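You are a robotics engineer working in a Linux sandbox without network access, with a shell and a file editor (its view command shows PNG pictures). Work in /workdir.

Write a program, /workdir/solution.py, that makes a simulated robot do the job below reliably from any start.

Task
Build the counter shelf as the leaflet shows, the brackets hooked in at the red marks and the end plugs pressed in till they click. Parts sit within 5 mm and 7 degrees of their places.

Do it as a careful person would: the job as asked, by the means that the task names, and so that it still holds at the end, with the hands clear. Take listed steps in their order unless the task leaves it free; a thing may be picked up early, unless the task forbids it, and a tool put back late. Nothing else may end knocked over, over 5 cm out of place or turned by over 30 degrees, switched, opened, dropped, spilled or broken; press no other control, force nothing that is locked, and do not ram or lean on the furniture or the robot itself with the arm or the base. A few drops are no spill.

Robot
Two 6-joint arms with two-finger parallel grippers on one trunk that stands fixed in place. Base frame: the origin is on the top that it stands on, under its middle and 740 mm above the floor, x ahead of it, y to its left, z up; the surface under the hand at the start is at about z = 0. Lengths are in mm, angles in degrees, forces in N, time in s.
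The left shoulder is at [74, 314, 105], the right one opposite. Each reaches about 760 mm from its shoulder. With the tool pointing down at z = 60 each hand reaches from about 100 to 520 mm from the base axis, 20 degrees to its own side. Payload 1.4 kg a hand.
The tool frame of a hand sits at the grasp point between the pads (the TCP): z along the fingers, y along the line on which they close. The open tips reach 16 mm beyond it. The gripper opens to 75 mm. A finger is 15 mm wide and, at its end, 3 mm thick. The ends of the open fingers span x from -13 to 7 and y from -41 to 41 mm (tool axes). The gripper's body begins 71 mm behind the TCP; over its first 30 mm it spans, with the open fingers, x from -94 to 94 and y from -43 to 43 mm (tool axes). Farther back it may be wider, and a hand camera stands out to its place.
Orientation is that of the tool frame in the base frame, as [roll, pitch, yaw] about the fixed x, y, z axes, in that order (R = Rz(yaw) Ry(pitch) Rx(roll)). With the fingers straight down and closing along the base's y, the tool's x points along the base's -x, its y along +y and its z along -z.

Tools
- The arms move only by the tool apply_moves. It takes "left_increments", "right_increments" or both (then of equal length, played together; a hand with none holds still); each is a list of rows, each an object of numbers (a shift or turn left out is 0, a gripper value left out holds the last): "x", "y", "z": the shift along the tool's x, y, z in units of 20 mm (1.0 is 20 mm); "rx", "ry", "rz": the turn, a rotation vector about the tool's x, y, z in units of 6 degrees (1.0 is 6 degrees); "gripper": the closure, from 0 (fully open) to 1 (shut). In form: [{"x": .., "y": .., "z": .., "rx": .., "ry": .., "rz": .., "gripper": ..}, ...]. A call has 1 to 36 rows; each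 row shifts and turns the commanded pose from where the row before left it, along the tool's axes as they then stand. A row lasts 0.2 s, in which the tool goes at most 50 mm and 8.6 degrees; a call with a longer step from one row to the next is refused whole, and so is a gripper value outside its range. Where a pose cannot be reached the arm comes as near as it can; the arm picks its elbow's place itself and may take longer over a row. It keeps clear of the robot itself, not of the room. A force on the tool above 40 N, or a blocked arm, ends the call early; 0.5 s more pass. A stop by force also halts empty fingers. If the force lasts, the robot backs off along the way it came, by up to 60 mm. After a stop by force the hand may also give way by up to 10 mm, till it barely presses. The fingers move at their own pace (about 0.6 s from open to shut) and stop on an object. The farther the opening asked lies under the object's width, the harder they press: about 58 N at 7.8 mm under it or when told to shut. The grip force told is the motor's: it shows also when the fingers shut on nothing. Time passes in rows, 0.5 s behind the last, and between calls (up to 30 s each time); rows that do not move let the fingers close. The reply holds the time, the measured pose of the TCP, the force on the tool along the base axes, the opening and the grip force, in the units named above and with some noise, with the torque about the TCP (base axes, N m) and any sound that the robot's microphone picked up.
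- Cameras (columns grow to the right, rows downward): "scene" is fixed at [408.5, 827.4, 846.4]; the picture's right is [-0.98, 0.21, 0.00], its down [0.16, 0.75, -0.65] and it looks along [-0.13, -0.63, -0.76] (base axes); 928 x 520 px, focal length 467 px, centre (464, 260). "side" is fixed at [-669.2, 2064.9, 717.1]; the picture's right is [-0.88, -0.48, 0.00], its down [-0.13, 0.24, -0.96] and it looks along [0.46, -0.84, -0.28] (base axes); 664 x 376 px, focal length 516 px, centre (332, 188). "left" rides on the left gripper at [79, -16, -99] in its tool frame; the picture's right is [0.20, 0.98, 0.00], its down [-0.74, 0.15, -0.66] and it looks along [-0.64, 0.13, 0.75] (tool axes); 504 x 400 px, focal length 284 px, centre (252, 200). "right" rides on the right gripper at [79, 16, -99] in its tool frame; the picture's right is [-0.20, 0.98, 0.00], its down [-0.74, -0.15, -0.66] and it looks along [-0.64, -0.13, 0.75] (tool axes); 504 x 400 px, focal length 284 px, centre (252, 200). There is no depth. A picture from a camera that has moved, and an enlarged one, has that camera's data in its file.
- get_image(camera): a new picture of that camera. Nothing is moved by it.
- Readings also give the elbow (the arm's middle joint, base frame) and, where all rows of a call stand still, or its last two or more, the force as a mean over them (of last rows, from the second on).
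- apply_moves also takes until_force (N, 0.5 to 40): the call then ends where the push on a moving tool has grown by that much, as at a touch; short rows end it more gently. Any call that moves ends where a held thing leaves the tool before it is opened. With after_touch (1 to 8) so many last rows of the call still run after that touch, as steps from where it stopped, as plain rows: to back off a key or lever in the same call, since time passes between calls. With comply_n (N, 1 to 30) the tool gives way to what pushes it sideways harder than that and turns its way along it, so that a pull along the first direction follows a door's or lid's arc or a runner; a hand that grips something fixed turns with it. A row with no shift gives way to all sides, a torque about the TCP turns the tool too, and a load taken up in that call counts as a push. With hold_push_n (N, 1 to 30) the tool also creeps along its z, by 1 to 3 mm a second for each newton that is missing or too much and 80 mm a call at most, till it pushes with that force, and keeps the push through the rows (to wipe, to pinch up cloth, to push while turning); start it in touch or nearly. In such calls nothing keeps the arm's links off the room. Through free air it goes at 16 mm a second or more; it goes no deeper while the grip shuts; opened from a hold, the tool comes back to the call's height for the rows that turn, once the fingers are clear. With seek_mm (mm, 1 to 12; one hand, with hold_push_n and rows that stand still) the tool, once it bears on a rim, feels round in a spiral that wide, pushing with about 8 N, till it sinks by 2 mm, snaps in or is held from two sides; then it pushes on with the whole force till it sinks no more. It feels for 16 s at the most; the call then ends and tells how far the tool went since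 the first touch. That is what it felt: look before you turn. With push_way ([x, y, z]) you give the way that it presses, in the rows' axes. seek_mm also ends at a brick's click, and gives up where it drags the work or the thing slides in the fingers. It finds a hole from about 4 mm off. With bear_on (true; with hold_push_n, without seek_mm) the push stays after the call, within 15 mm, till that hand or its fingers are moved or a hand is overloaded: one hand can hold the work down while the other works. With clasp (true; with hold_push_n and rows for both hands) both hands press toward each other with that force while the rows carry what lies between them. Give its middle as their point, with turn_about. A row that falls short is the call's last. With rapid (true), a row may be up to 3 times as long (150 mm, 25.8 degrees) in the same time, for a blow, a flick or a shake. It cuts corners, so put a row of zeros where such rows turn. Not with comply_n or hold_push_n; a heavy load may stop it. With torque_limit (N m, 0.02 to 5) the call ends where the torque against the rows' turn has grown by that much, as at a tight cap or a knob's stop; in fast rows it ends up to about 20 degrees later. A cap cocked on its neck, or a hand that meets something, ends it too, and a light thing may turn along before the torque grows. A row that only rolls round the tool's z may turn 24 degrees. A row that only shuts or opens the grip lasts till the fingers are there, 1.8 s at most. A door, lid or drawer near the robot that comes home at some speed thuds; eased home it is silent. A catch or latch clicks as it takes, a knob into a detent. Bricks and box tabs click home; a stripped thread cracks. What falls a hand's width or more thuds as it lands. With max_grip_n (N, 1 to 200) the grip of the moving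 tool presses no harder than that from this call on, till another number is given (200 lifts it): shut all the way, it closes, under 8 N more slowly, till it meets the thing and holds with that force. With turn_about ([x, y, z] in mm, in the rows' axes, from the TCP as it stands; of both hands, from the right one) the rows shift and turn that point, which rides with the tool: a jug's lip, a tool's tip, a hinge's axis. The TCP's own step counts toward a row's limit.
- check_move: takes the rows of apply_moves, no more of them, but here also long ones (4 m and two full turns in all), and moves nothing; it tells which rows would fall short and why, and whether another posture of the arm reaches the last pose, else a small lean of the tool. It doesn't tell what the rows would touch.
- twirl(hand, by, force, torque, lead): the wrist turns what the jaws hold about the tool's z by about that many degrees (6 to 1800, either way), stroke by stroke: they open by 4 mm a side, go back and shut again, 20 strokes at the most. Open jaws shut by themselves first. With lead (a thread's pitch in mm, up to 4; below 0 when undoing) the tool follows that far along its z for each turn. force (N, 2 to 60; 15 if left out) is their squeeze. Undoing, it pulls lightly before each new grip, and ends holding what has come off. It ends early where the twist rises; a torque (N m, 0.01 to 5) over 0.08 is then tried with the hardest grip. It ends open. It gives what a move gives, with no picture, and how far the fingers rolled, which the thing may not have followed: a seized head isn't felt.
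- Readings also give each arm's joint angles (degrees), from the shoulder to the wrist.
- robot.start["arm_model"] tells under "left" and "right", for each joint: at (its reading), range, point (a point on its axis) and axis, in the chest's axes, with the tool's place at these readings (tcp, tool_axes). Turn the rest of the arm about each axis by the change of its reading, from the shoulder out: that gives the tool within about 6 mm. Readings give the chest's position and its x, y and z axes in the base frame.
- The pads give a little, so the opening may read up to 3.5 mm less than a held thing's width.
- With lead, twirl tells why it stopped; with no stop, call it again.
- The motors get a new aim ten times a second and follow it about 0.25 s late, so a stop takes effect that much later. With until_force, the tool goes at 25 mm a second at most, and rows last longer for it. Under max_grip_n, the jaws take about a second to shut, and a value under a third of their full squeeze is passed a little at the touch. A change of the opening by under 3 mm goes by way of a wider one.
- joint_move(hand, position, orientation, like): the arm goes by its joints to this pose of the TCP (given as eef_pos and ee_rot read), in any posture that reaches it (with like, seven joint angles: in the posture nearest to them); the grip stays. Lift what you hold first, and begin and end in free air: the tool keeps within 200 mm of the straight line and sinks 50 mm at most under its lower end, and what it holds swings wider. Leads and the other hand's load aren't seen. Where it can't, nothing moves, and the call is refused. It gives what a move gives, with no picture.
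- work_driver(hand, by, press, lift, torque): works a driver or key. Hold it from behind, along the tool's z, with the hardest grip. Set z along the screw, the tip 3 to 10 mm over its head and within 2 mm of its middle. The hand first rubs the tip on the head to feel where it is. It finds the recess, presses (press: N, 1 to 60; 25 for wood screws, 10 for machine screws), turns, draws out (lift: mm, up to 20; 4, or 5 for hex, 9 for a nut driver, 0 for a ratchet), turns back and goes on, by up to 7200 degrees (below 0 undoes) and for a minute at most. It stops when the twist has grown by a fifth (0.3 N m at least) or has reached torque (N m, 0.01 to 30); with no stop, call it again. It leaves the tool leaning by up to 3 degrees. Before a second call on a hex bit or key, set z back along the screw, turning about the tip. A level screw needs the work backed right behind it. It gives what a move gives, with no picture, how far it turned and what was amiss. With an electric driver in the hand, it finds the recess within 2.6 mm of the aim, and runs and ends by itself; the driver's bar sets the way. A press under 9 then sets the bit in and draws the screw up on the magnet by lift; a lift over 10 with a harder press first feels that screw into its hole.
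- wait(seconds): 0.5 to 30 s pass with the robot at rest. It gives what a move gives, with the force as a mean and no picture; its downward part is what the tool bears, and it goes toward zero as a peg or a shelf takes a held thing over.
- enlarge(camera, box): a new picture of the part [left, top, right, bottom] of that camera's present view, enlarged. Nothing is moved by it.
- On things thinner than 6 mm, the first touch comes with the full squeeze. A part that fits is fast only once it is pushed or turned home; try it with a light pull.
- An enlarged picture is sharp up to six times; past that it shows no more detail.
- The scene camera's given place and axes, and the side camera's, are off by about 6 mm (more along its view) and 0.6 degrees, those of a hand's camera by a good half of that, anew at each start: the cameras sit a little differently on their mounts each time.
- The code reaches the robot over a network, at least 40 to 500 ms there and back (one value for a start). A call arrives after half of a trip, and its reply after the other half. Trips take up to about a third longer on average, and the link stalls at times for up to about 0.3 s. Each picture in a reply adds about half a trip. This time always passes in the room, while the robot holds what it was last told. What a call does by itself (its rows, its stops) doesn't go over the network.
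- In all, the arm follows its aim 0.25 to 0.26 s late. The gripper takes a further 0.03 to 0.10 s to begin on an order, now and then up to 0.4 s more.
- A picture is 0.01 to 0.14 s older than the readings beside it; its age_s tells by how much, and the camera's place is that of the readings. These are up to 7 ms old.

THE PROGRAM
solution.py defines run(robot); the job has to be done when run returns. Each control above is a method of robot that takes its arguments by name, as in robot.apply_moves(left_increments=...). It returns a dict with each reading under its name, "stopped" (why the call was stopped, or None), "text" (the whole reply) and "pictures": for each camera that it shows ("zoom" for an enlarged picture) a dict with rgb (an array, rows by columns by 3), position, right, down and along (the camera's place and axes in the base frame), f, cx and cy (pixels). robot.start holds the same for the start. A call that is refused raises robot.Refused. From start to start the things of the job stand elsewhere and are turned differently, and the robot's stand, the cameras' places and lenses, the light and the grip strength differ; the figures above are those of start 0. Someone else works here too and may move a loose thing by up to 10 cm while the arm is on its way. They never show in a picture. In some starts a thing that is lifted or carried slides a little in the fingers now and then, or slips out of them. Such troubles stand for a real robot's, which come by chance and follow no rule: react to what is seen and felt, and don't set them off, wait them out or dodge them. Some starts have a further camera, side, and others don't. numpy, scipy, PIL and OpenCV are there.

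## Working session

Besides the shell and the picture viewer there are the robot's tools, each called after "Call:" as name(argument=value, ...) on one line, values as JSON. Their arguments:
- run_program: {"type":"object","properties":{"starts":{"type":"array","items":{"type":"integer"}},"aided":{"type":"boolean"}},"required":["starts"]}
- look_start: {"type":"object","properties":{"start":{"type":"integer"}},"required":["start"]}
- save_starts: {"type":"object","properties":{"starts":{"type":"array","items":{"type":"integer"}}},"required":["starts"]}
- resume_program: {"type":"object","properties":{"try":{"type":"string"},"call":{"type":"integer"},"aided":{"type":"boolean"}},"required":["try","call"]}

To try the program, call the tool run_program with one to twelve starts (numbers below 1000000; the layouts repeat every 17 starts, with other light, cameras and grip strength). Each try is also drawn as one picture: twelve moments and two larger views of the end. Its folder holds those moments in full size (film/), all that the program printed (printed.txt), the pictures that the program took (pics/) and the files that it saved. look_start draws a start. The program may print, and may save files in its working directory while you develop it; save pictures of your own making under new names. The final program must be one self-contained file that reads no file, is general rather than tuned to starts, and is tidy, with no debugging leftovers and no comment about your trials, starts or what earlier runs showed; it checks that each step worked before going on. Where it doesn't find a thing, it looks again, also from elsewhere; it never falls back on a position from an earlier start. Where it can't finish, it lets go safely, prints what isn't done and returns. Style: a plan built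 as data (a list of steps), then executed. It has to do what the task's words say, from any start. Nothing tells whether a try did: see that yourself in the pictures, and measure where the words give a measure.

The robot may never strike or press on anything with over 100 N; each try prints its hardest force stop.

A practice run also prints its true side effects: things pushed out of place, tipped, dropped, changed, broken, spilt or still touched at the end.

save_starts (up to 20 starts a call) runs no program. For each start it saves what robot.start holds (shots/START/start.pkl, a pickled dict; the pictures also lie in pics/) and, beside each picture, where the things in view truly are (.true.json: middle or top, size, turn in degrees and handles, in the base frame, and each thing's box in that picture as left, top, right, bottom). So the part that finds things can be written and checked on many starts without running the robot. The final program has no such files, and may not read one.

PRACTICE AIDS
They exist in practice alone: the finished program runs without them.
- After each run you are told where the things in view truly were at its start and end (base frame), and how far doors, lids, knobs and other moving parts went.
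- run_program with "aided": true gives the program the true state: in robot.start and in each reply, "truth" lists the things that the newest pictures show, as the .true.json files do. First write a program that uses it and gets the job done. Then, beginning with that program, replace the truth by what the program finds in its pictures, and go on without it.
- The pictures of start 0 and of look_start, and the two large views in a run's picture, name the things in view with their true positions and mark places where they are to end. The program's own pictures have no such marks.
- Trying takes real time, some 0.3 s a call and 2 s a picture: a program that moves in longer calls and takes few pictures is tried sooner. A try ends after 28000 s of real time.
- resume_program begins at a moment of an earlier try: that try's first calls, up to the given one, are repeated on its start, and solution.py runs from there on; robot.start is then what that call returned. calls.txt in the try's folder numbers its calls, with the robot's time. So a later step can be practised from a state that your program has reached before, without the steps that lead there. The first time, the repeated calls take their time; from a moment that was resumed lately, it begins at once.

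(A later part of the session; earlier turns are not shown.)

```bash
cd /workdir; cat src/i_skills.py src/j_plinth.py src/k_plan.py
```

```text
# ---------------------------------------------------------------------------
# Handling the parts
# ---------------------------------------------------------------------------

def note(*words):
    pass


def park(arm):
    if arm.sweep(arm.q, arm.rest) > 40:
        arm.go(arm.rest)


def approach(arm, T):
    """Moves coarsely to near a pose; the other arm makes way if it must."""
    goal = arm.posture(arm.stand_off(T))
    if not arm.other.held and arm.room(goal, solids(arm.other.bodies), load=arm.load(), enough=70)[0] < 65:
        park(arm.other)
        goal = arm.posture(arm.stand_off(T))
    try:
        arm.go(goal)
    except Failed:
        if arm.other.held or arm.other.sweep(arm.other.q, arm.other.rest) < 40 or arm.empty():
            raise
        park(arm.other)
        arm.go(goal)


def reach_for(arm, part, grasp):
    """Brings the open fingers round a part, by sight."""
    world = arm.world
    arm.set_gap(grasp.width + SPARE)
    approach(arm, part.pose @ grasp.pose @ shift(z=-BACK))
    world.unsettle(part, 2)
    for attempt in range(3):
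        if part not in world.look(arm, [part]):
            raise Lost(part)
        miss = difference(part.pose @ grasp.pose @ shift(z=8 - BACK), arm.hand.pose)
        note("pre", miss)
        if attempt and norm(miss[:3]) < 5:
            break
        arm.hover(part.pose @ grasp.pose @ shift(z=8 - BACK), pace=4)
    for attempt in range(3):
        miss = arm.hover(part.pose @ grasp.pose)
        note("at", miss)
        if norm(miss[:3]) < 2.2 + 0.5 * attempt:
            break


def grip(arm, part, grasp):
    """Shuts the fingers on a part. It then lies flat between the pads, about where it was."""
    belief = arm.world.belief
    arm.set_gap(0)
    note("gap", arm.gap)
    if not -4 < arm.gap - grasp.width < 2.5:
        arm.set_gap(grasp.width + SPARE)
        arm.glide(arm.hand.pose @ shift(z=-BACK), pace=4, strength=2)
        raise Failed(f"the {part.name} wasn't between the fingers")
    off = inv(part.pose @ grasp.pose) @ arm.hand.pose
    belief.attach(part, arm.hand)
    part.local = inv(grasp.pose @ shift(off[0, 3], 0, off[2, 3]) @ turn(y=rotvec(off)[1]))
    belief.loosen(part, (1.5, 0.2, 1.5, 0.3, 1.5, 0.3), arm.hand.pose, keep=0)
    arm.held = part


def let_go(arm):
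    arm.held = None
    arm.set_gap(arm.gap + SPARE)
    note("back", arm.glide(arm.hand.pose @ shift(z=-BACK), pace=4, strength=2, fade=4))


def check_hold(arm):
    """Sees how the part lies in the fingers now."""
    arm.world.unsettle(arm.held, 3)
    before = arm.held.local
    if arm.empty():
        raise Failed(f"the {arm.held.name} slipped out")
    arm.world.look(arm, [arm.held])
    note("slid", difference(inv(before), inv(arm.held.local)))


def pick(arm, part, grasp):
    reach_for(arm, part, grasp)
    grip(arm, part, grasp)
    note("lift", arm.glide(shift(z=LIFT) @ arm.hand.pose, pace=4, strength=2.2, fade=4))
    check_hold(arm)


def hand_over(leg, part):
    taker, giver = leg.arm, leg.arm.other
    approach(giver, leg.at @ inv(part.local))
    check_hold(giver)
    note("offer", giver.hover(leg.at @ inv(part.local), pace=5, fade=6))
    reach_for(taker, part, leg.grasp)
    grip(taker, part, leg.grasp)
    giver.held = None
    taker.world.play({arm: arm.aim(arm.q)[None] for arm in (taker, giver)}, rapid=True)
    let_go(giver)
    check_hold(taker)
    park(giver)


def site(step, supports):
    """Where a step's part belongs, from the parts that bear it."""
    T = supports[0].pose
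    if len(supports) == 2:
        U = supports[1].pose
        up = T[:3, 2] + U[:3, 2]
        along = unit(U[:3, 3] - T[:3, 3])
        T = frame((T[:3, 3] + U[:3, 3]) / 2, up - (up @ along) * along, np.cross(up, along))
    return T @ shift(*step.offset)


class Fitting:
    """Puts the part in a hand into its place, watched by all cameras that see it."""

    def __init__(self, arm, step, supports, place):
        self.arm, self.world, self.part, self.step, self.supports = arm, arm.world, arm.held, step, supports
        self.spec, self.turn = PARTS[step.kind], turn(z=180 * ((inv(site(step, supports)) @ place)[0, 0] < 0))
        self.eyes = [arm, arm.world]

    def goal(self, stage):
        return site(self.step, self.supports) @ self.turn @ shift(*self.spec.way[stage][0]) if stage is not None \
            else site(self.step, self.supports) @ self.turn

    def tool(self, stage):
        return self.goal(stage) @ inv(self.part.local)

    def miss(self, stage):
        """How far the key points are from a stage of the way, along the part's axes."""
        return abs(apply(inv(self.goal(stage)) @ self.part.pose, self.spec.keys) - self.spec.keys).max(0)

    def spots(self):
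        return apply(self.goal(None), self.step.spots)

    def look(self):
        bodies = [self.part, *self.supports]
        return [b for eye in self.eyes for b in self.world.look(eye, bodies, self.spots())]

    def doubt(self):
        return np.max([self.world.belief.spreads(self.part, b, self.spec.keys) for b in self.supports], 0)

    def call_watcher(self):
        """Brings the other hand's camera to where it sees most."""
        arm, watcher, world = self.arm, self.arm.other, self.world
        ghosts = [b for k in range(len(self.spec.way)) for b in arm.ghost(arm.posture(self.tool(k)))]
        ghosts += arm.ghost(arm.posture(self.tool(None) @ shift(z=-BACK)), 75)
        for q in world.vantages(watcher, self.spots(), [self.part, *self.supports], ghosts)[:3]:
            with contextlib.suppress(Failed):
                watcher.go(q)
                self.eyes = [watcher, arm, world]
                return

    def line_up(self, offset):
        for attempt in range(7):
            self.arm.hover(self.goal(0) @ shift(*offset) @ inv(self.part.local), fade=10 if attempt < 3 else 16)
            if attempt < 2 or attempt % 2:
                self.look()
            miss = abs(apply(inv(self.goal(0) @ shift(*offset)) @ self.part.pose, self.spec.keys) - self.spec.keys).max(0)
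            note("miss", miss, "doubt", self.doubt())
            if (miss < np.array(self.spec.slack) * (1 + 0.1 * attempt)).all():
                return

    def push_in(self):
        """Follows the way. Where it is held up, it comes back out and gives False."""
        for stage, (_, push, near) in list(enumerate(self.spec.way))[1:]:
            self.arm.glide(self.tool(stage), push=self.goal(None)[:3, :3] @ push, pace=2, strength=2.3, fade=7)
            self.world.unsettle(self.part, 1)
            self.look()
            note("stage", stage, self.miss(stage), self.arm.force)
            if self.miss(stage).max() > near:
                for back in range(stage - 1, -1, -1):
                    self.arm.glide(self.tool(back), pace=2, strength=2.3, fade=5)
                return False
        return True

    def run(self):
        arm, world = self.arm, self.world
        approach(arm, self.tool(0))
        check_hold(arm)
        for body in self.supports:
            world.unsettle(body, 0.7)
        self.look()
        note("first", self.miss(0), "doubt", self.doubt())
        for attempt in range(5):
            if arm.other not in self.eyes and (attempt or (self.doubt() > 0.45 * np.array(self.spec.slack)).any()):
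                self.call_watcher()
                self.look()
            self.line_up(RANDOM.standard_normal(3) * np.minimum(self.spec.slack, 1.5) * 0.25 * max(0, attempt - 1))
            if self.push_in():
                break
        else:
            raise Failed(f"the {self.step.name} doesn't go in")
        world.belief.attach(self.part, self.supports[0])
        self.part.pose = self.goal(None)
        world.belief.loosen(self.part, (0.8, 0.5), keep=0)
        let_go(arm)
        world.unsettle(self.part, 1.5)
        self.look()
        note("final", self.miss(None), difference(self.part.pose, self.goal(None)))
# ---------------------------------------------------------------------------
# The plinth: both hands carry it by its sockets to where the arms can build on it
# ---------------------------------------------------------------------------

def level(x, y, z, yaw):
    return shift(x, y, z) @ turn(z=yaw)


class Carriage:
    """Plans on a lattice of the plinth's places (x, y, z, yaw), and carries it."""

    AXES = (np.arange(140, 331, 6), np.arange(-192, 229, 12), np.array([0, 30, 50, 74]), np.arange(-180, 180, 7.5))

    def __init__(self, world, plinth):
        self.world, self.plinth, self.places = world, plinth, grid(*self.AXES)
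        self.holds = some(grasps("plinth"), grasps("plinth").pose[:, 2, 2] < -0.8)
        self.room = self.clearances().ravel()
        nodes = np.arange(len(self.places)).reshape([len(axis) for axis in self.AXES])
        toll = 1 + (self.places[:, 2] / 35) ** 3 + 0.2 * np.maximum(0, 14 - self.room) ** 2 + 300 * np.maximum(0, 4 - self.room)
        raised = nodes[:, :, 1:]
        steps = [(raised[:-1], raised[1:], 6), (raised[:, :-1], raised[:, 1:], 12), (nodes[:, :, :-1], raised, 20),
                 (raised, np.roll(raised, 1, 3), 20)]
        a, b, length = np.hstack([[a.ravel(), b.ravel(), np.full(a.size, length)] for a, b, length in steps])
        self.graph = coo_matrix((length * (toll[a] + toll[b]), (a, b)), shape=(nodes.size, nodes.size)).tocsr()
        self.goal = (self.strain(self.places) + 12 * np.maximum(0, 10 - self.room)).argmin()

    def clearances(self):
        """How far the plinth stays from other things, all over the lattice."""
        xs, ys, zs, yaws = self.AXES
        others = [self.world.room, *(b for b in self.world.things if b is not self.plinth), *(arm.links[0] for arm in self.world.arms)]
        cells = grid(range(-60, 541, 3), range(-405, 442, 3), 0, 1).astype(np.float32)
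        underside = grid(np.linspace(-170, 170, 24), np.linspace(-85, 85, 12), 0)
        pieces = [p for p in solids(others).astype(np.float32) if (p @ cells[::23].T).max(0).min() < 60]
        room = np.empty([len(axis) for axis in self.AXES], np.float32)
        for k, z in enumerate(zs):
            cells[:, 2] = z + 1
            distance = functools.reduce(np.minimum, ((planes @ cells.T).max(0) for planes in pieces))
            for j, yaw in enumerate(yaws):
                u, v = ((grid(xs, ys)[:, None] + apply(turn(z=yaw), underside)[:, :2] + (61.5, 406.5)) // 3).astype(int).T
                room[:, :, k, j] = distance.reshape(201, -1)[u, v].min(0).reshape(len(xs), -1)
        return room

    def now(self):
        return np.r_[self.plinth.pose[:2, 3], 0, heading(self.plinth.pose)]

    def strain(self, places):
        """How far places are from the one that suits the arms best: facing the robot, well ahead, near its middle."""
        trays = np.mean([b.middle for b in self.world.things if "tray" in b.name], 0)
        x, y, z, yaw = np.transpose(places)
        return abs(x - min(trays[0] - 63, 325)) + 0.25 * abs(y - trays[1] + np.clip(trays[1], -45, 45)) + 3 * abs(wrap(yaw + 90)) + 99 * z

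    def path(self, nodes):
        """The plinth's poses from where it stands along nodes of the lattice, smoothed."""
        places = np.vstack([self.now(), self.now() + (0, 0, 25, 0), self.places[nodes[1:]]])
        places[:, 3] = np.unwrap(places[:, 3], period=360)
        places = np.repeat(places, 2, 0)
        for _ in range(3):
            places[1:-1] = (places[:-2] + places[1:-1] + places[2:]) / 3
        return np.array([level(*p) for p in places])

    def pairs(self, poses):
        """For the left hand's holds against the right one's: how well the two serve in all these poses."""
        left, right = arms = self.world.arms
        holds, stations = self.holds, [(T, 0, 0) for T in poses[1:-1]] + grip_stations(poses[0]) + grip_stations(poses[-1]) * (len(poses) > 1)
        easy = [ease(arm, holds, stations, self.world.blockers(arm, [self.plinth, *arm.other.bodies])) for arm in arms]
        value = np.outer(*easy) * (np.outer(holds.pose[:, 0, 3], holds.pose[:, 0, 3]) < 0)
        for T in poses:
            p, q = (arm.posture(T @ holds.pose) for arm in arms)
            for j in np.nonzero(value.any(0))[0]:
                i, ghost = np.nonzero(value[:, j])[0], right.ghost(q[j], 55)
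                value[i, j] *= left.apart(p[i], ghost, 55) > 15
        return value

    def stops(self):
        """Places where the hands can change sockets: {node: (carries still needed from there, pairs of holds)}."""
        places, found = self.places, {self.goal: (0, self.pairs([level(*self.places[self.goal])]))}
        nodes = np.nonzero((places[:, 2] == 0) & (self.room > 4) & (places[:, 3] % 15 == 0) & (self.to_turn(places) > 25))[0]
        nodes = nodes[np.argsort(0.03 * abs(places[nodes, 1]) - np.minimum(self.room[nodes], 11))]
        nodes = nodes[np.unique(np.c_[places[nodes, 3], (places[nodes, 1] + 45) // 90], axis=0, return_index=True)[1]]
        for node in sorted(nodes, key=lambda n: self.to_turn(places[n])):
            if self.to_turn(places[node]) < self.to_turn(self.now()) - 20:
                pairs = self.pairs([level(*places[node])])
                further = [n for k, (n, other) in found.items() if (pairs * other).any() and abs(wrap(places[k, 3] - places[node, 3])) < 110]
                found[node] = (1 + min(further, default=9), pairs)
        return found

    def to_turn(self, places):
        return abs(wrap(places[..., 3] - self.places[self.goal, 3]))

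    def plan(self):
        """The next carry, as a path and a grasp for each arm: to the goal, or else to a stop on the way round."""
        start, here = self.now(), self.pairs([self.plinth.pose])
        away = self.places - start
        turned = abs(wrap(away[:, 3]))
        costs, previous = dijkstra(self.graph, False, norm(np.c_[away[:, :3], 3 * turned]).argmin(), True)

        def ends():
            yield self.goal
            yield from sorted((node for node, (count, pairs) in self.stops.items() if count < 9 and (here * pairs).any()
                               and 0 < self.to_turn(self.places[node]) < self.to_turn(start) - 15),
                              key=lambda node: costs[node] + 2500 * self.stops[node][0] + 150 * max(0, 11 - self.room[node]))

        for end in (node for node in ends() if turned[node] < 120):
            nodes = [end]
            while previous[nodes[0]] >= 0:
                nodes.insert(0, previous[nodes[0]])
            path = self.path(nodes)
            value = self.pairs(path[np.linspace(0, len(path) - 1, 4 + len(path) // 8).astype(int)])
            if value.any():
                return path, {arm: some(self.holds, k) for arm, k in zip(self.world.arms, np.unravel_index(value.argmax(), value.shape))}
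        raise Failed("no way to carry the plinth")

    def stands_well(self):
        return self.strain(self.now()) < self.strain(self.places[self.goal]) + 22

    def carry(self, path, holds):
        world, plinth = self.world, self.plinth
        for arm, grasp in holds.items():
            reach_for(arm, plinth, grasp)
        for arm, grasp in holds.items():
            shut_on(arm, plinth, grasp)
        share = (0, 0, PARTS["plinth"].weight / 2)
        try:
            world.play({arm: arm.led([arm.aim(q, share) for q in arm.posture(path[:-3] @ grasp.pose)]) for arm, grasp in holds.items()})
            world.play({arm: arm.line(path[-1] @ grasp.pose, strength=2, fade=6) for arm, grasp in holds.items()}, rapid=True)
        finally:
            now, own = np.array([(complex(*arm.hand.pose[:2, 3]), complex(*grasp.pose[:2, 3])) for arm, grasp in holds.items()]).T
            angle = np.angle((now[0] - now[1]) / (own[0] - own[1]))
            middle = now.mean() - own.mean() * np.exp(1j * angle)
            plinth.pose = level(middle.real, middle.imag, 0, np.degrees(angle))
            world.belief.loosen(plinth, (4, 4, 1, 0.3, 0.3, 1.5), upright_axes(plinth), keep=0)
        for arm in holds:
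            let_go(arm)
        for arm in holds:
            world.look(arm, [plinth])
        for arm in holds:
            park(arm)


def set_plinth(world, plinth):
    carriage = Carriage(world, plinth)
    for _ in range(6):
        note("plinth", carriage.now(), "goal", carriage.places[carriage.goal])
        if carriage.stands_well():
            return
        path, holds = carriage.plan()
        note("carry to", path[-1][:2, 3], heading(path[-1]), "z", path[:, 2, 3].max(), *[(g.pose[0, 3].round().item(), g.pose[:3, 2].round(1).tolist(), g.width.item()) for g in holds.values()])
        carriage.carry(path, holds)
    raise Failed("the plinth doesn't stand right")
# ---------------------------------------------------------------------------
# The plan
# ---------------------------------------------------------------------------

# on: the steps whose parts bear this one; offset: its place from them; spots: what to watch, from its place
Step = collections.namedtuple("Step", "name kind on offset spots")
FOOT, HOOKS, ENDS, PEGS, STEM = grid(0, 0, 56), grid(0, -5, -15), grid((-120, 120), -10, 5), grid((-PEG_X, PEG_X), 0, 4), grid(0, 0, 5)
PLAN = [
    Step("left upright", "upright", ["plinth"], (-SOCKET_X, SOCKET_Y, PLINTH_TOP), FOOT),
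    Step("right upright", "upright", ["plinth"], (SOCKET_X, SOCKET_Y, PLINTH_TOP), FOOT),
    Step("lower left bracket", "bracket", ["left upright"], (0, -10, 102), HOOKS),
    Step("lower right bracket", "bracket", ["right upright"], (0, -10, 102), HOOKS),
    Step("lower board", "board", ["lower left bracket", "lower right bracket"], (0, -50, 0), ENDS),
    Step("lower rail", "rail", ["lower board"], (0, HOLE_Y, BOARD), PEGS),
    Step("upper left bracket", "bracket", ["left upright"], (0, -10, 230), HOOKS),
    Step("upper right bracket", "bracket", ["right upright"], (0, -10, 230), HOOKS),
    Step("upper board", "board", ["upper left bracket", "upper right bracket"], (0, -50, 0), ENDS),
    Step("upper rail", "rail", ["upper board"], (0, HOLE_Y, BOARD), PEGS),
    Step("left plug", "plug", ["left upright"], (0, 0, 280), STEM),
    Step("right plug", "plug", ["right upright"], (0, 0, 280), STEM),
]


def choose(world, step, place, built):
    """The loose part that is best brought to a place, and its journey."""
    parts = [b for b in world.things if b.name == step.kind and b not in built.values()]
    parts = [b for b in parts if world.holder(b)] or sorted(parts, key=lambda b: norm(b.middle - place[:3, 3]))
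    best = (0,)
    for part in parts:
        if best[0] < 13:
            merit, legs, turned = Journey(world, part, place).best()
            note(part.middle, merit, [leg.arm.name for leg in legs or []])
            best = max(best, (merit, part, legs, turned), key=lambda b: b[0])
    if best[0] <= 0:
        raise Failed(f"no way to bring a {step.kind} there")
    return best[1:]


def do_step(world, step, built):
    supports = [built[name] for name in step.on]
    part, legs, place = choose(world, step, site(step, supports), built)
    for leg in legs:
        note("leg", leg.arm.name, leg.grasp.pose[:3, 3], leg.grasp.pose[:3, 2], leg.grasp.pose[:3, 0], leg.grasp.width, leg.grasp.firmness)
        if leg.at is not None:
            hand_over(leg, part)
        elif not leg.arm.held:
            pick(leg.arm, part, leg.grasp)
    Fitting(leg.arm, step, supports, place).run()
    built[step.name] = part
    for arm in (leg.arm.other, leg.arm):
        park(arm)
```

```bash
cd /workdir; cat dev/h.py dev/asm1.py dev/lib.py dev/t1.py dev/ed.py dev/lg.sh dev/fake.py; cat solution.py; cat tab.py; ls; ls runs | tail -20
```

```text
# dev harness: builds prog from src, logs to log.txt, saves overlays and checkpoints
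import os
os.environ['OMP_NUM_THREADS']='1'
import sys,json,pickle,time,glob,traceback,types
prog=types.ModuleType('prog');sys.modules['prog']=prog
for _f in sorted(glob.glob('/workdir/src/[a-y]_*.py')): exec(compile(open(_f).read(),_f,'exec'),prog.__dict__)
globals().update({k:v for k,v in prog.__dict__.items() if not k.startswith('__')})
cv2.setNumThreads(1)
_l=open('/workdir/dev/lib.py').read();exec(_l[_l.index('np.set_print'):])
START=int(os.getcwd().split('start')[-1]) if 'start' in os.getcwd() else 0
LOG=open('log.txt','a',buffering=1);TXT=open('text.txt','a',buffering=1);ST=dict(calls=0,clock=0,pic=0,cpu=time.process_time())
def fmt(w):
    if isinstance(w,(float,np.floating)): return f'{w:.2f}'
    if isinstance(w,np.ndarray): return '['+' '.join(f'{v:.1f}' for v in w.ravel())+']'
    return str(w)
def note(*w): print(f"{ST['clock']:5.0f} c{ST['calls']}",*map(fmt,w),file=LOG)
prog.note=note
class Proxy:
    def __init__(s,r): s.r=r;s.start=r.start;s.Refused=r.Refused;s.last=r.start
    def __getattr__(s,n):
        def f(**k):
            ST['calls']+=1;r=getattr(s.r,n)(**k);ST['clock']=r.get('clock',ST['clock']);s.last=r
            print(ST['calls'],n,r['text'].replace('\n',' | '),file=TXT)
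            if 'out of reach' in r['text'] or (n=='check_move' and 'short' in r['text'] and not globals().get('re')): note('REACH',n,[l[:200] for l in r['text'].split('\n') if 'reach' in l or 'short' in l])
            if r.get('stopped'): note('STOPPED',n,r['stopped'])
            for ln in r['text'].split('\n'):
                if any(w in ln.lower() for w in('click','thud','sound','crack')): note('SOUND',ln[:150])
            return r
        return f
_fit=Belief.fit;SEEN=[]
def fit(self,view,bodies,*a,**k):
    o=_fit(self,view,bodies,*a,**k);SEEN.extend(o);return o
Belief.fit=fit
def overlay(view,outl,tag=''):
    ST['pic']+=1;im=draw(view,outl);os.makedirs('o',exist_ok=True)
    cv2.imwrite(f"o/{ST['pic']:03}r.jpg",view.rgb[:,:,::-1].astype(np.uint8),[1,96]);pickle.dump(dict(f=view.f,c=view.centre,C=view.camera.pose,b=[(o.body.name,o.body.pose) for o in outl]),open(f"o/{ST['pic']:03}.pkl",'wb'))
    cv2.putText(im,f"{ST['pic']} {view.camera.name} {tag}",(4,14),0,.5,(255,255,0),1);cv2.imwrite(f"o/{ST['pic']:03}.jpg",im[:,:,::-1],[1,90])
_dig=World.digest
def digest(self,eye,view,wanted=(),*a,**k):
    SEEN.clear();t=time.process_time();seen=_dig(self,eye,view,wanted,*a,**k);overlay(view,SEEN)
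    note(f"  pic{ST['pic']}",view.camera.name,f'{time.process_time()-t:.1f}s',' '.join(f"{'*' if o.body in wanted else ''}{o.body.name[:3]}{support([o]):.1f}" for o in SEEN),*['MISS '+b.name for b in wanted if b not in seen])
    return seen
World.digest=digest
_play=World.play;REC=[]
def play(self,aims,**k):
    try: _play(self,aims,**k)
    finally:
        for a,x in aims.items():
            REC.append((ST['calls'],a.name,a.held and a.held.name,bool(k.get('rapid')),x[-1],a.motors,a.force,a.held and a.held.local))
            note('    mv',a.name[0],len(x),'lag',a.motors-x[-1],'F',a.force)
World.play=play
NAMED={**{('S',k):v for k,v in SHAPES.items()},**{('F',k):v for k,v in FINGERS.items()},('P',0):PALM};IDS={id(v):k for k,v in NAMED.items()}
def save(name,*state):
    class P(pickle.Pickler):
        def persistent_id(s,o): return ('R',0) if isinstance(o,Proxy) else IDS.get(id(o))
    P(open(f'ck_{name}.pkl','wb')).dump((dict(ST),state));note('CHECKPOINT',name,'cpu',time.process_time()-ST['cpu'])
def restore(path,robot):
    class U(pickle.Unpickler):
        def persistent_load(s,k): return robot if k==('R',0) else NAMED[k]
    st,state=U(open(path,'rb')).load();st.pop('cpu');ST.update(st);return state
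def truth_world(robot):
    W=World(robot)
    for b in truth_bodies(json.load(open(f'/workdir/shots/truth{START%17}.json'))): W.add(b.name,b.pose,(1.5,1.5,.5,.3,.3,.6) if b.name in FIXTURES else (2,2,.7,1,1,1.5))
    c=np.mean([b.middle for b in W.things if 'tray' in b.name],0)
    if not any(b.name=='leaflet' for b in W.things): W.add('leaflet',shift(c[0]+130,c[1])@turn(z=-90),(1,1))
    return W
def run(robot):
    try: main(Proxy(robot))
    except Exception: note(traceback.format_exc())
    pickle.dump(REC,open('rec.pkl','wb'));note('END cpu',time.process_time()-ST['cpu'])
exec(open('/workdir/dev/h.py').read())
def main(robot):
    W=truth_world(robot)
    for a in W.arms:
        T=a.hand.pose.copy();T[2,3]=165;W.play({a:a.paced([a.q,a.posture(T)])})
        note('fingers',W.find_fingers(a),a.camera.local[:3,3])
        W.look(a)
        a.go(a.rest);a.realign();note('rest',a.q-a.rest,a.hand.pose[:3,3])
        W.look(a)
    W.look(W)
    built={'plinth':[b for b in W.things if b.name=='plinth'][0]}
    for k,step in enumerate(PLAN[:4]):
        save(k,W,built);note('=====',step.name)
        do_step(W,step,built)
    save(k+1,W,built)
import glob,json,sys,time,pickle,os
for _f in sorted(glob.glob('/workdir/src/[a-y]_*.py')): exec(compile(open(_f).read(),_f,'exec'))
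np.set_printoptions(precision=2,suppress=True,linewidth=170)
def load(f):
    p=json.load(open(f[:-4]+'.json'));p={k:np.array(v) for k,v in p.items()};p['rgb']=cv2.imread(f)[:,:,::-1].copy();return p
def draw(view,outlines,s=1,gam=0.7):
    im=(255*(view.rgb/255)**gam).astype(np.uint8)
    if s!=1: im=cv2.resize(im,None,fx=s,fy=s,interpolation=cv2.INTER_CUBIC)
    for o in outlines:
        if o.view is not view or not len(o.point): continue
        px=o.lines()[1];sure=o.match(0)[3] if o.found is not None else np.zeros(len(px))
        for p,k in zip(px,sure):
            cv2.circle(im,tuple(np.round(((p+.5)*s-.5)*16).astype(int).tolist()),16,(0,255,255) if k>.5 else (255,0,255),-1,cv2.LINE_AA,4)
    return im
def sheet(ims,cols=2,out='/workdir/v/m.png',scale=1):
    w=max(i.shape[1] for i in ims);h=max(i.shape[0] for i in ims)
    ims=[np.pad(i,((0,h-i.shape[0]),(0,w-i.shape[1]),(0,0))) for i in ims]
    while len(ims)%cols: ims.append(ims[0]*0)
    M=np.vstack([np.hstack(ims[i:i+cols]) for i in range(0,len(ims),cols)])
    if scale!=1: M=cv2.resize(M,None,fx=scale,fy=scale,interpolation=cv2.INTER_AREA)
    cv2.imwrite(out,M[:,:,::-1])
def wire(im,p,shape,T,col=(255,255,0),s=1,C=None):
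    C=camera_pose(p) if C is None else C
    P=apply(inv(C)@T,shape.point);ok=P[:,2]>20;uv=(P[ok,:2]/P[ok,2:]*p['f']+[p['cx'],p['cy']])*s-.5
    uv=uv.round().astype(int);uv=uv[(uv>=0).all(1)&(uv[:,0]<im.shape[1])&(uv[:,1]<im.shape[0])];im[uv[:,1],uv[:,0]]=col
def qread(r,h):
    a=r[h+'_joint angles']; s=1 if h=='left' else -1
    return np.array([-s*a[0],a[1],a[3],a[4],s*(a[5]-90),-s*a[6]])
def bright(rgb,s=1,gam=.7):
    im=(255*(np.asarray(rgb)/255)**gam).astype(np.uint8)
    return cv2.resize(im,None,fx=s,fy=s,interpolation=cv2.INTER_CUBIC) if s!=1 else im
def truth_bodies(truth):
    out=[]
    for t in truth:
        k=t['name'].split()[-1]
        if k=='tray': k='left tray' if t['centre'][1]>0 else 'right tray'
        if k not in SHAPES: continue
        R=turn(z=t['yaw']);tilt=t['tilt']
        if k=='upright': R=R@turn(x=-90)
        elif k=='board': R=R@turn(x=-90)
        elif k=='rail' and tilt>45: R=R@turn(x=90)
        elif k=='bracket' and tilt>45: R=turn(z=t['yaw']-90+27.2)@turn(y=90)
        elif k=='bracket': R=R@turn(x=tilt)
        b=Body(k,SHAPES[k],shift(*t['centre'])@R@shift(*-SHAPES[k].centre));b.odd=(k=='bracket' and 0<tilt) or (k=='rail' and tilt>45)
        out.append(b)
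    return out
exec(open('/workdir/dev/lib.py').read())
from fake import Fake
note=lambda *a:None
def setup(n,move=True):
    W=World(Fake(n))
    for b in truth_bodies(json.load(open(f'/workdir/shots/truth{n}.json'))): W.add(b.name,b.pose,(1,1))
    c=np.mean([b.middle for b in W.things if 'tray' in b.name],0);W.furnish(c[0]+250)
    if not any(b.name=='leaflet' for b in W.things): W.add('leaflet',shift(c[0]+130,c[1])@turn(z=-90),(1,1))
    for a in W.arms: a.linkage.angles=a.rest;a.linkage.displace(a.linkage.errors,0)
    P=[b for b in W.things if b.name=='plinth'][0]
    if move: P.pose=shift(c[0]-63,c[1]-np.clip(c[1],-40,40))@turn(z=-90)
    return W,{'plinth':P}
if __name__=='__main__':
  for n in sys.argv[1:]:
    W,built=setup(int(n.strip('s')),'s' not in n);out=f'{n:3}';t=time.time()
    for step in PLAN:
        sup=[built[k] for k in step.on]
        try: part,legs,place=choose(W,step,site(step,sup),built);out+=' '+step.kind[:2]+':'+''.join((l.arm.name[0] if l.rests or l.grasp.rough else l.arm.name[0].upper()) for l in legs).ljust(3)
        except Failed as e:
            out+=' '+step.kind[:2]+':---';place=site(step,sup);part=([b for b in W.things if b.name==step.kind and b not in built.values()] or [W.add(step.kind,place,(1,1))])[0]
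        part.pose=place;built[step.name]=part
    print(out,round(time.time()-t),flush=True)
def sub(p,*pairs):
    p='/workdir/src/'+p if '/' not in p else '/workdir/'+p;s=open(p).read()
    for a,b in zip(pairs[::2],pairs[1::2]):
        assert a in s,(p,a);s=s.replace(a,b)
    open(p,'w').write(s)
def between(p,a,b,new):
    p='/workdir/src/'+p if '/' not in p else '/workdir/'+p;s=open(p).read();i=s.index(a);j=s.index(b,i) if b else len(s)
    open(p,'w').write(s[:i]+new+s[j:])
#!/bin/bash
# lg.sh run [pattern-to-drop]
grep -v "^ *\(File\|\^\|~\)\|${2:-  pic\|  mv}" /workdir/runs/$1*/log.txt -h | cut -c1-${W:-200}
import numpy as np,pickle,os,sys
sys.path.insert(0,'/workdir/dev');import kin
from scipy.spatial.transform import Rotation as Ro
class Fake:
    class Refused(Exception): pass
    def __init__(s,n):
        s.start=pickle.load(open(f'/workdir/shots/{n}/start.pkl','rb'));s.T={h:kin.reading(s.start,h) for h in kin.SIDE};s.t=0;s.gap={h:75. for h in kin.SIDE}
    def reply(s,**k):
        r=dict(s.start,stopped=None,text='',clock=s.t)
        for h,T in s.T.items():
            r[h+'_eef_pos']=T[:3,3].tolist();r[h+'_ee_rot']=Ro.from_matrix(T[:3,:3]).as_euler('xyz',degrees=True).tolist();r[h+'_joint angles']=kin.qlike(h,kin.ik(h,T));r[h+'_finger_gap']=s.gap[h]
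        r.update(k);return r
    def apply_moves(s,**k):
        n=0
        for h in s.T:
            for row in k.get(h+'_increments',[]):
                p=np.array([row[c] for c in 'xyz'])*20;v=np.array([row['r'+c] for c in 'xyz'])*6;m=3 if k.get('rapid') else 1
                assert np.linalg.norm(p)<50*m and np.linalg.norm(v)<8.6*m,(p,v)
                s.T[h]=s.T[h]@kin.pose(kin.rot(v),p)
                if 'gripper' in row: s.gap[h]=75*(1-row['gripper'])
            n=max(n,len(k.get(h+'_increments',[])))
        assert 0<n<=36
        s.t+=.2*n+.7;return s.reply()
    def joint_move(s,**k): return s.reply()
    def get_image(s,camera): s.t+=.5;return s.reply()
    def enlarge(s,camera,box): s.t+=.5;return dict(pictures={'zoom':s.start['pictures'][camera]},stopped=None)
if __name__=='__main__':
    n=int(sys.argv[1]);os.makedirs(f'/tmp/start{n}',exist_ok=True);os.chdir(f'/tmp/start{n}')
    g={};exec(open('/workdir/solution.py').read(),g);R=Fake(n);g['run'](R);print('time',R.t)
exec(open('/workdir/dev/h.py').read())
def main(robot):
    W,built=restore('/workdir/runs/022_start7/ck_3.pkl',robot)
    for k in (3,4,5,6):
        step=PLAN[k];note('=====',step.name)
        do_step(W,step,built);save(k+1,W,built)
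import json,glob,pickle,sys
for s in sorted(int(d.split('/')[1]) for d in glob.glob('shots/[0-9]*')):
    if len(sys.argv)>1 and str(s) not in sys.argv[1:]: continue
    try: st=pickle.load(open(f'shots/{s}/start.pkl','rb'))
    except Exception as e: continue
    th={}
    for f in glob.glob(f'shots/{s}/pics/*.true.json'):
        for t in json.load(open(f))['things']:
            th[(t['name'],tuple(t.get('centre',[0])))]=t
    p=st['pictures']['scene']
    print('==',s,list(st['pictures']),p['position'],p['along'],p['f'],p['rgb'].shape,st['left_eef_pos'],st['right_eef_pos'])
    for k in sorted(th):
        t=th[k]
        print('   ',t['name'],t.get('centre'),t.get('size'),t.get('yaw'),t.get('tilt'),t.get('foot_top_z'))
dev
pics
runs
shots
solution.py
src
start0
tab.py
v
013_start16
014_start1
015_start14
015_start16
015_start2
015_start7
016_start24
016_start41
016_start58
016_start7
016_start75
016_start92
017_start7
018_start7
019_start7
020_start7
021_start24
021_start7
022_start7
023_start7
```

View /workdir/start0/pics/000_scene.png

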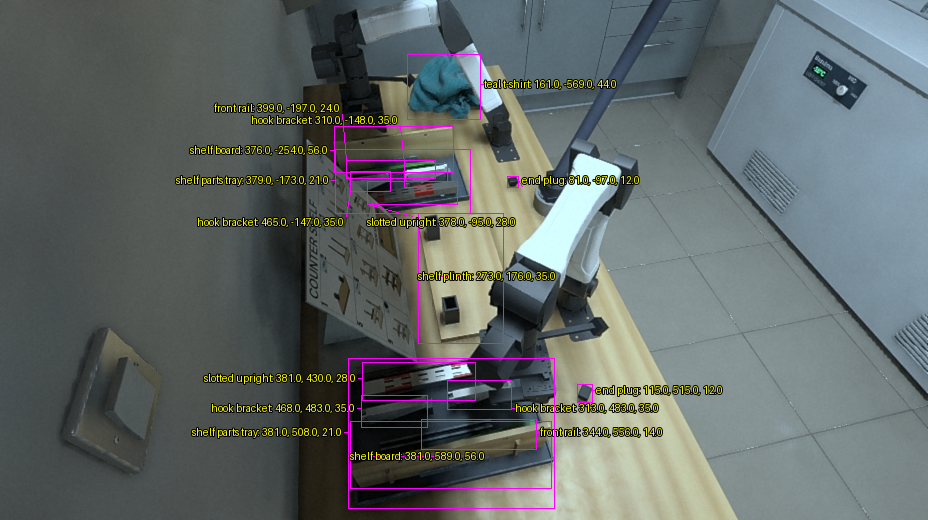

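View /workdir/v/layouts.png

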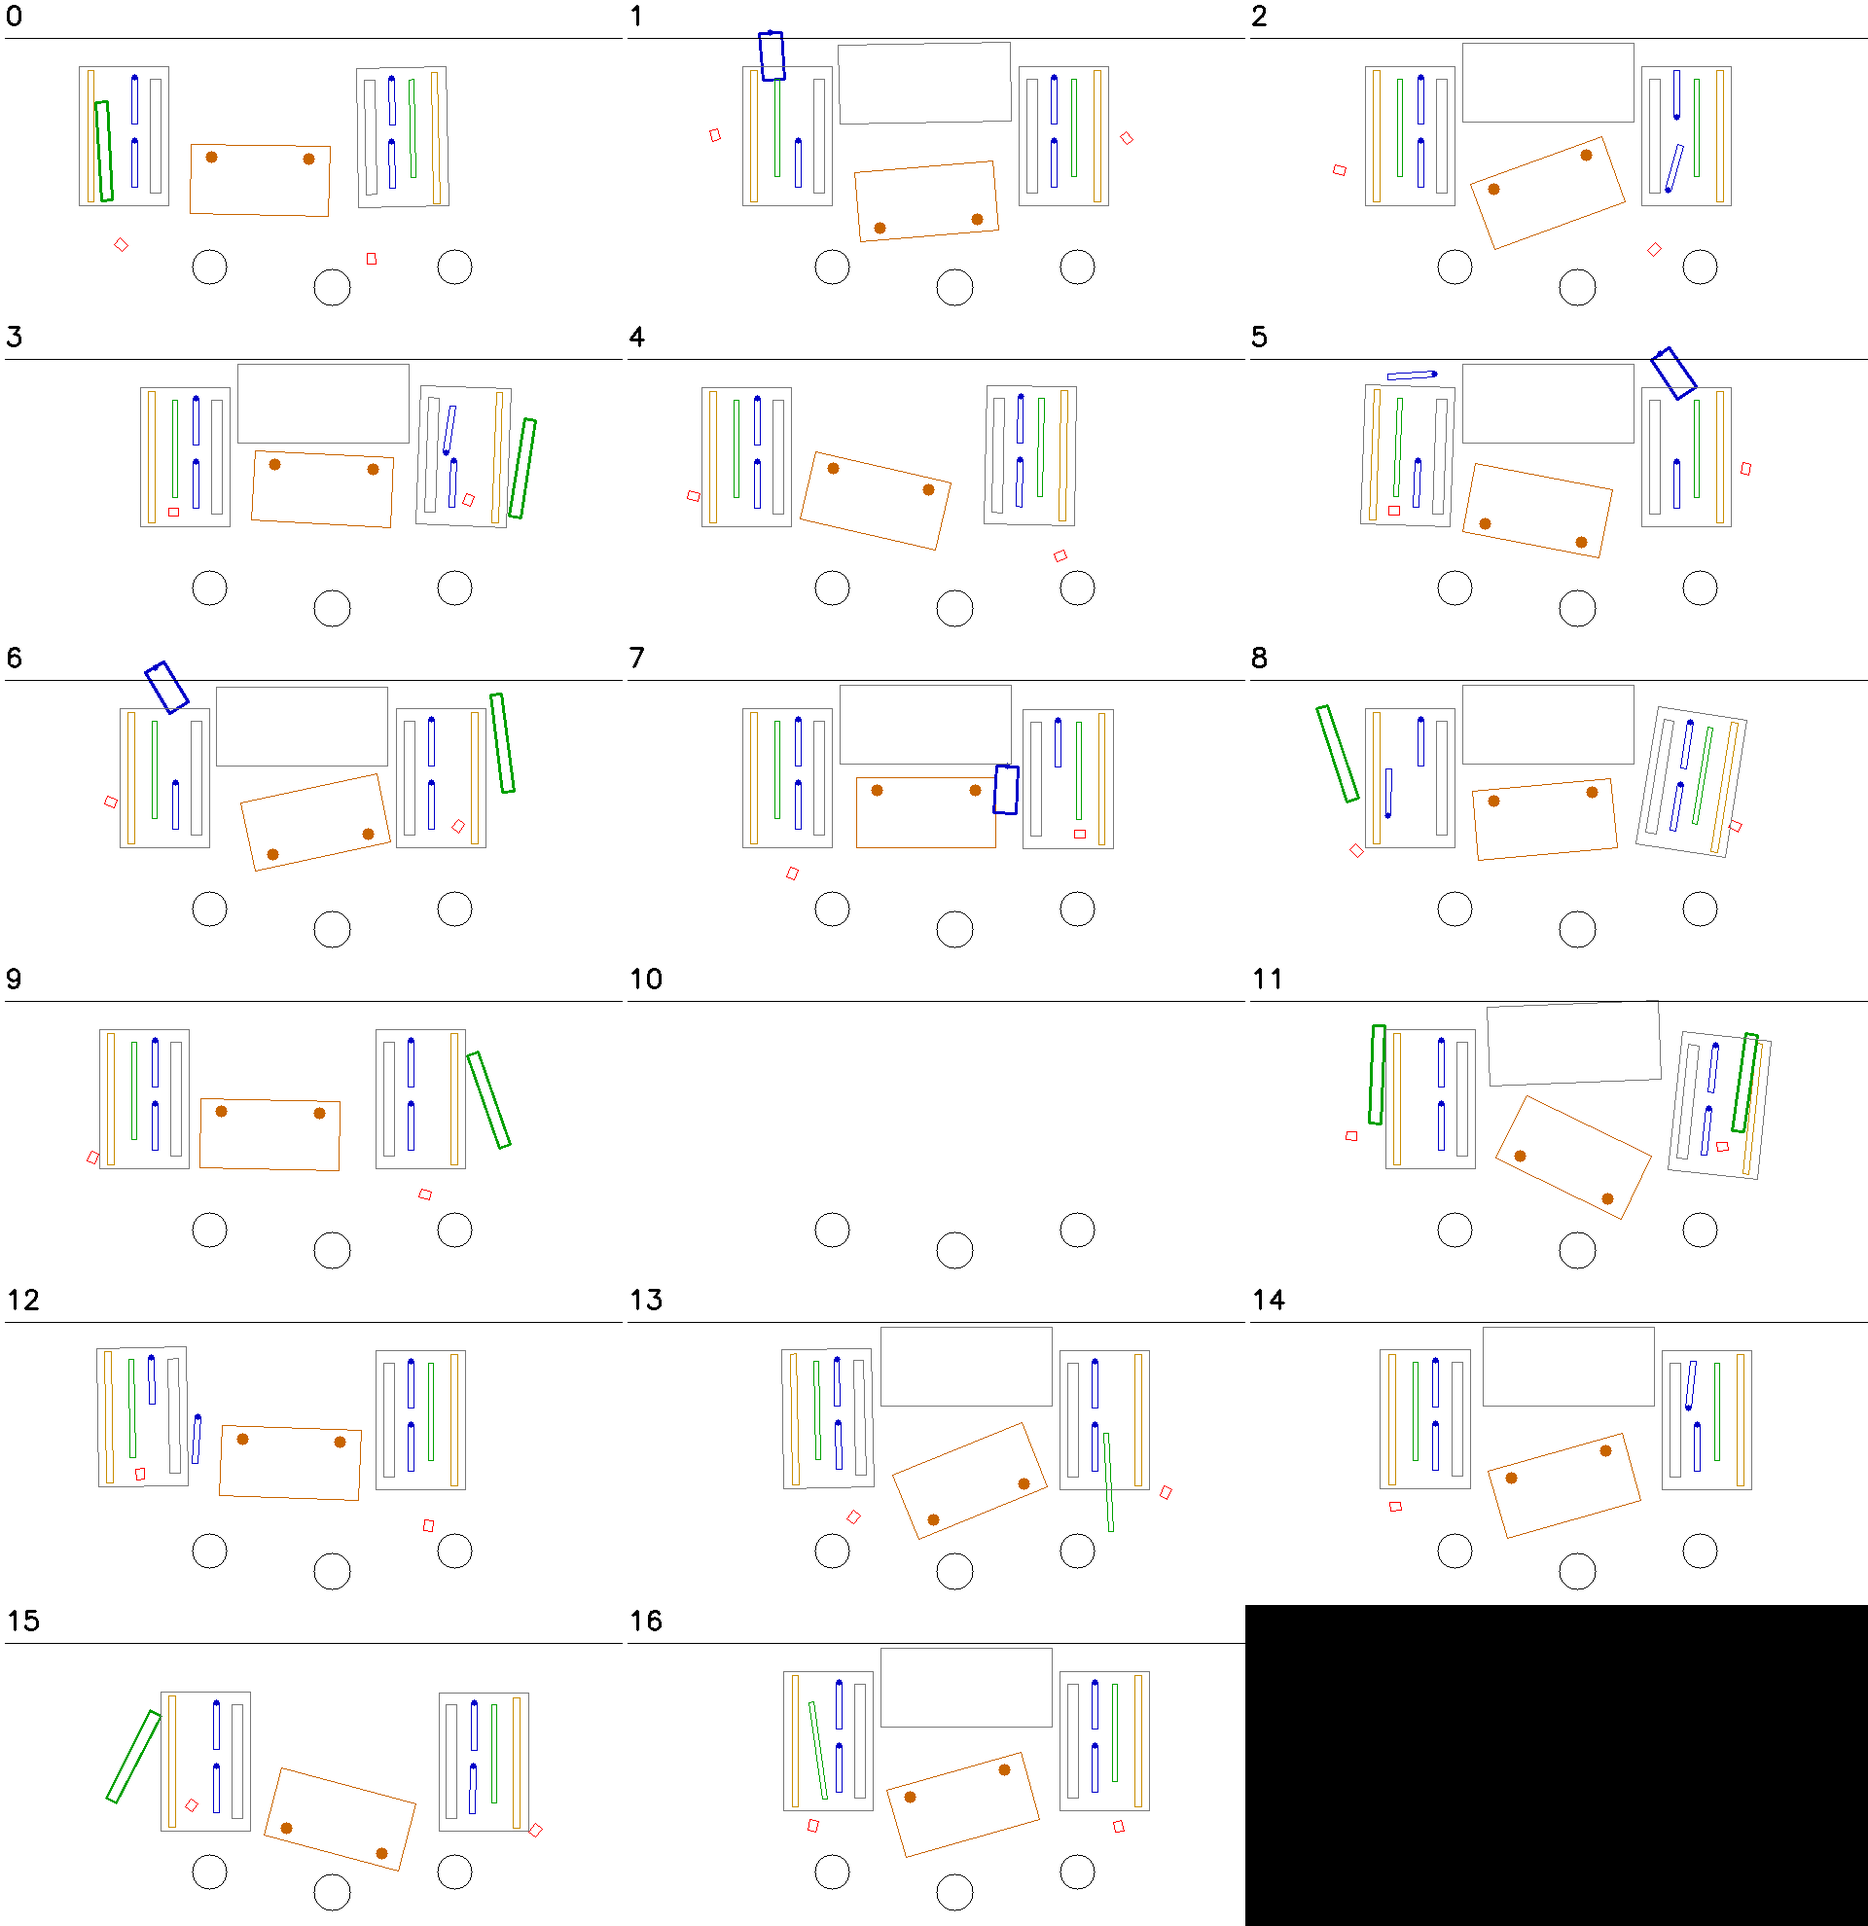

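```bash
cd /workdir; W=170 dev/lg.sh 023 | tail -50; ls shots; ls shots/7 shots/7/pics
```

```text
  331 c196 ===== lower right bracket
  331 c196 [352.7 -127.1 7.1] 0 []
  331 c196 [465.8 -254.5 35.5] 13.46 ['right']
  331 c196 leg right [0.0 -69.0 -7.8] [0.0 0.5 -0.9] [0.0 -0.9 -0.5] 13.60 0.96
  337 c200 pre [-2.7 -1.9 32.0 -0.1 -0.4 -0.2]
  342 c203 pre [-1.4 -1.4 -0.2 -0.1 0.9 0.0]
  348 c205 at [0.9 0.6 -0.4 -0.0 -0.2 0.1]
  349 c206 gap 12.70
  353 c208 lift [-1.2 0.1 -0.1 -0.1 0.5 0.1]
  353 c209 slid [0.0 0.2 0.1 0.1 0.1 0.1]
  360 c212 slid [-0.1 -1.0 0.3 -0.2 0.1 -0.2]
  360 c214 first [0.3 16.6 1.0] doubt [0.4 0.2 0.4]
  368 c220 miss [0.7 0.6 0.3] doubt [0.3 0.2 0.3]
  374 c224 stage 1 [0.3 0.2 0.7] [0.4 0.7 0.7]
  379 c228 stage 2 [0.6 0.2 0.2] [-0.1 -0.5 1.4]
  385 c231 back [-0.9 -0.3 -0.2 -0.5 0.3 -0.1]
  385 c234 final [0.5 0.6 0.2] [0.8 0.6 0.0 -0.9 1.3 0.0]
  394 c238 CHECKPOINT 4 cpu 5.43
  394 c238 ===== lower board
  394 c238 [381.2 490.0 55.4] 10.63 ['left', 'right']
  394 c238 [379.0 -360.7 55.8] 10.11 ['right', 'left', 'right']
  394 c238 leg left [79.6 -37.9 5.0] [-0.8 0.6 0.0] [0.6 0.8 0.0] 10 0.61
  400 c242 pre [-4.9 0.8 28.5 0.2 0.2 0.2]
  406 c245 pre [0.5 -1.6 0.1 -0.7 0.5 -0.2]
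  411 c247 at [-0.2 0.3 -0.2 -0.0 -0.1 -0.0]
  412 c248 gap 8.70
  416 c250 lift [0.4 -0.3 2.7 -0.0 -0.0 -0.0]
  416 c251 slid [-0.1 -0.5 0.1 -0.1 -0.1 0.3]
  416 c251 leg right [-144.0 -39.9 5.0] [-0.2 1.0 0.0] [1.0 0.2 0.0] 10 0.31
  427 c256 Traceback (most recent call last):
    do_step(W,step,built);save(k+1,W,built)
    hand_over(leg, part)
    check_hold(giver)
    raise Failed(f"the {arm.held.name} slipped")
prog.Failed: the board slipped

  427 c256 END cpu 9.17
0
1
11
12
13
14
15
16
2
3
4
5
6
7
8
9
truth0.json
truth1.json
truth11.json
truth12.json
truth13.json
truth14.json
truth15.json
truth16.json
truth2.json
truth3.json
truth4.json
truth5.json
truth6.json
truth7.json
truth8.json
truth9.json
shots/7:
pics
start.pkl

shots/7/pics:
000_left.json
000_left.png
000_left.true.json
000_right.json
000_right.png
000_right.true.json
000_scene.json
000_scene.png
000_scene.true.json
000_side.json
000_side.png
000_side.true.json
```

```bash
cd /workdir; tail -8 runs/023_start7/text.txt | cut -c1-900; grep "  mv" runs/023_start7/log.txt | tail -5
```

```text
249 check_move every row is in reach
250 apply_moves clock: 416.5 | left_eef_pos: [298.9, 494.2, 139.0] | left_ee_rot: [177.0, 50.8, 178.4] | left_ft_force: [0.0, 0.8, -3.0] | left_torque: [-0.01, 0.12, 0.05] | left_finger_gap: 8.7 | left_finger_force: 56.3 | left_joint angles: [-53.8, -18.3, 0.0, 126.4, 34.5, 52.7, -40.9] | left_elbow: [23.1, 249.0, 356.0] | right_eef_pos: [265.9, -420.7, 378.1] | right_ee_rot: [-178.3, 67.9, 151.3] | right_ft_force: [0.7, 0.3, 1.0] | right_torque: [0.04, 0.03, -0.02] | right_finger_gap: 34.7 | right_finger_force: 0.1 | right_joint angles: [-29.9, -35.6, 0.0, 90.6, 57.1, 90.6, -0.5] | right_elbow: [-56.0, -233.0, 320.0] | left joints allow a turn about the tool's z of: [70.0, -170.0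] | chest position: [-0.1, 0.1, 105.0] | chest axes: [[1.0, 0.0, 0.0], [0.0, 1.0, 0.0], [0.0, 0.0, 1.0]]
251 get_image taken
252 check_move every row is in reach
253 apply_moves clock: 420.9 | left_eef_pos: [299.3, 493.2, 144.3] | left_ee_rot: [177.4, 50.6, 178.6] | left_ft_force: [0.1, -0.4, -3.0] | left_torque: [0.02, 0.11, 0.01] | left_finger_gap: 8.7 | left_finger_force: 56.9 | left_joint angles: [-53.6, -18.3, 0.0, 125.0, 36.1, 52.7, -40.8] | left_elbow: [23.1, 249.0, 356.0] | right_eef_pos: [266.0, -420.7, 377.9] | right_ee_rot: [-178.3, 67.9, 151.3] | right_ft_force: [0.3, 0.8, 0.4] | right_torque: [0.01, 0.03, -0.06] | right_finger_gap: 34.7 | right_finger_force: 0.0 | right_joint angles: [-29.9, -35.6, 0.0, 90.7, 57.1, 90.6, -0.5] | right_elbow: [-56.0, -233.0, 320.0] | left joints allow a turn about the tool's z of: [70.0, -170.0] | chest position: [-0.1, 0.1, 105.0] | chest axes: [[1.0, 0.0, 0.0], [0.0, 1.0, 0.0], [0.0, 0.0, 1.0]]
254 check_move every row is in reach
255 apply_moves clock: 427.1 | left_eef_pos: [268.9, 153.0, 487.9] | left_ee_rot: [98.1, -10.3, 62.9] | left_ft_force: [1.3, -0.5, -2.2] | left_torque: [0.02, 0.14, -0.03] | left_finger_gap: 8.7 | left_finger_force: 56.8 | left_joint angles: [70.3, -31.9, 0.0, 87.3, 45.6, 134.1, -92.6] | left_elbow: [20.1, 411.9, 329.0] | right_eef_pos: [266.0, -420.7, 377.6] | right_ee_rot: [-178.3, 67.8, 151.4] | right_ft_force: [0.5, 0.0, 1.1] | right_torque: [0.01, 0.02, -0.04] | right_finger_gap: 34.7 | right_finger_force: 0.1 | right_joint angles: [-29.9, -35.6, 0.0, 90.8, 57.0, 90.5, -0.5] | right_elbow: [-56.0, -233.0, 320.0] | left joints allow a turn about the tool's z of: [20.0, -210.0] | chest position: [-0.1, 0.1, 105.0] | chest axes: [[1.0, 0.0, 0.0], [0.0, 1.0, 0.0], [0.0, 0.0, 1.0]]
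256 get_image taken
  406 c244     mv l 19 lag [-0.1 0.3 -0.2 0.4 -0.0 0.1] F [-0.1 0.3 -0.4]
  411 c247     mv l 20 lag [-0.1 0.3 -0.1 0.3 0.2 -0.1] F [-0.7 -0.3 -0.1]
  416 c250     mv l 15 lag [-0.0 0.7 1.0 1.2 1.2 0.1] F [0.0 0.8 -3.0]
  421 c253     mv l 14 lag [-0.2 0.8 1.1 1.2 1.2 -0.0] F [0.1 -0.4 -3.0]
  427 c255     mv l 26 lag [1.1 0.8 0.9 0.7 -2.3 -0.9] F [1.3 -0.5 -2.2]
```

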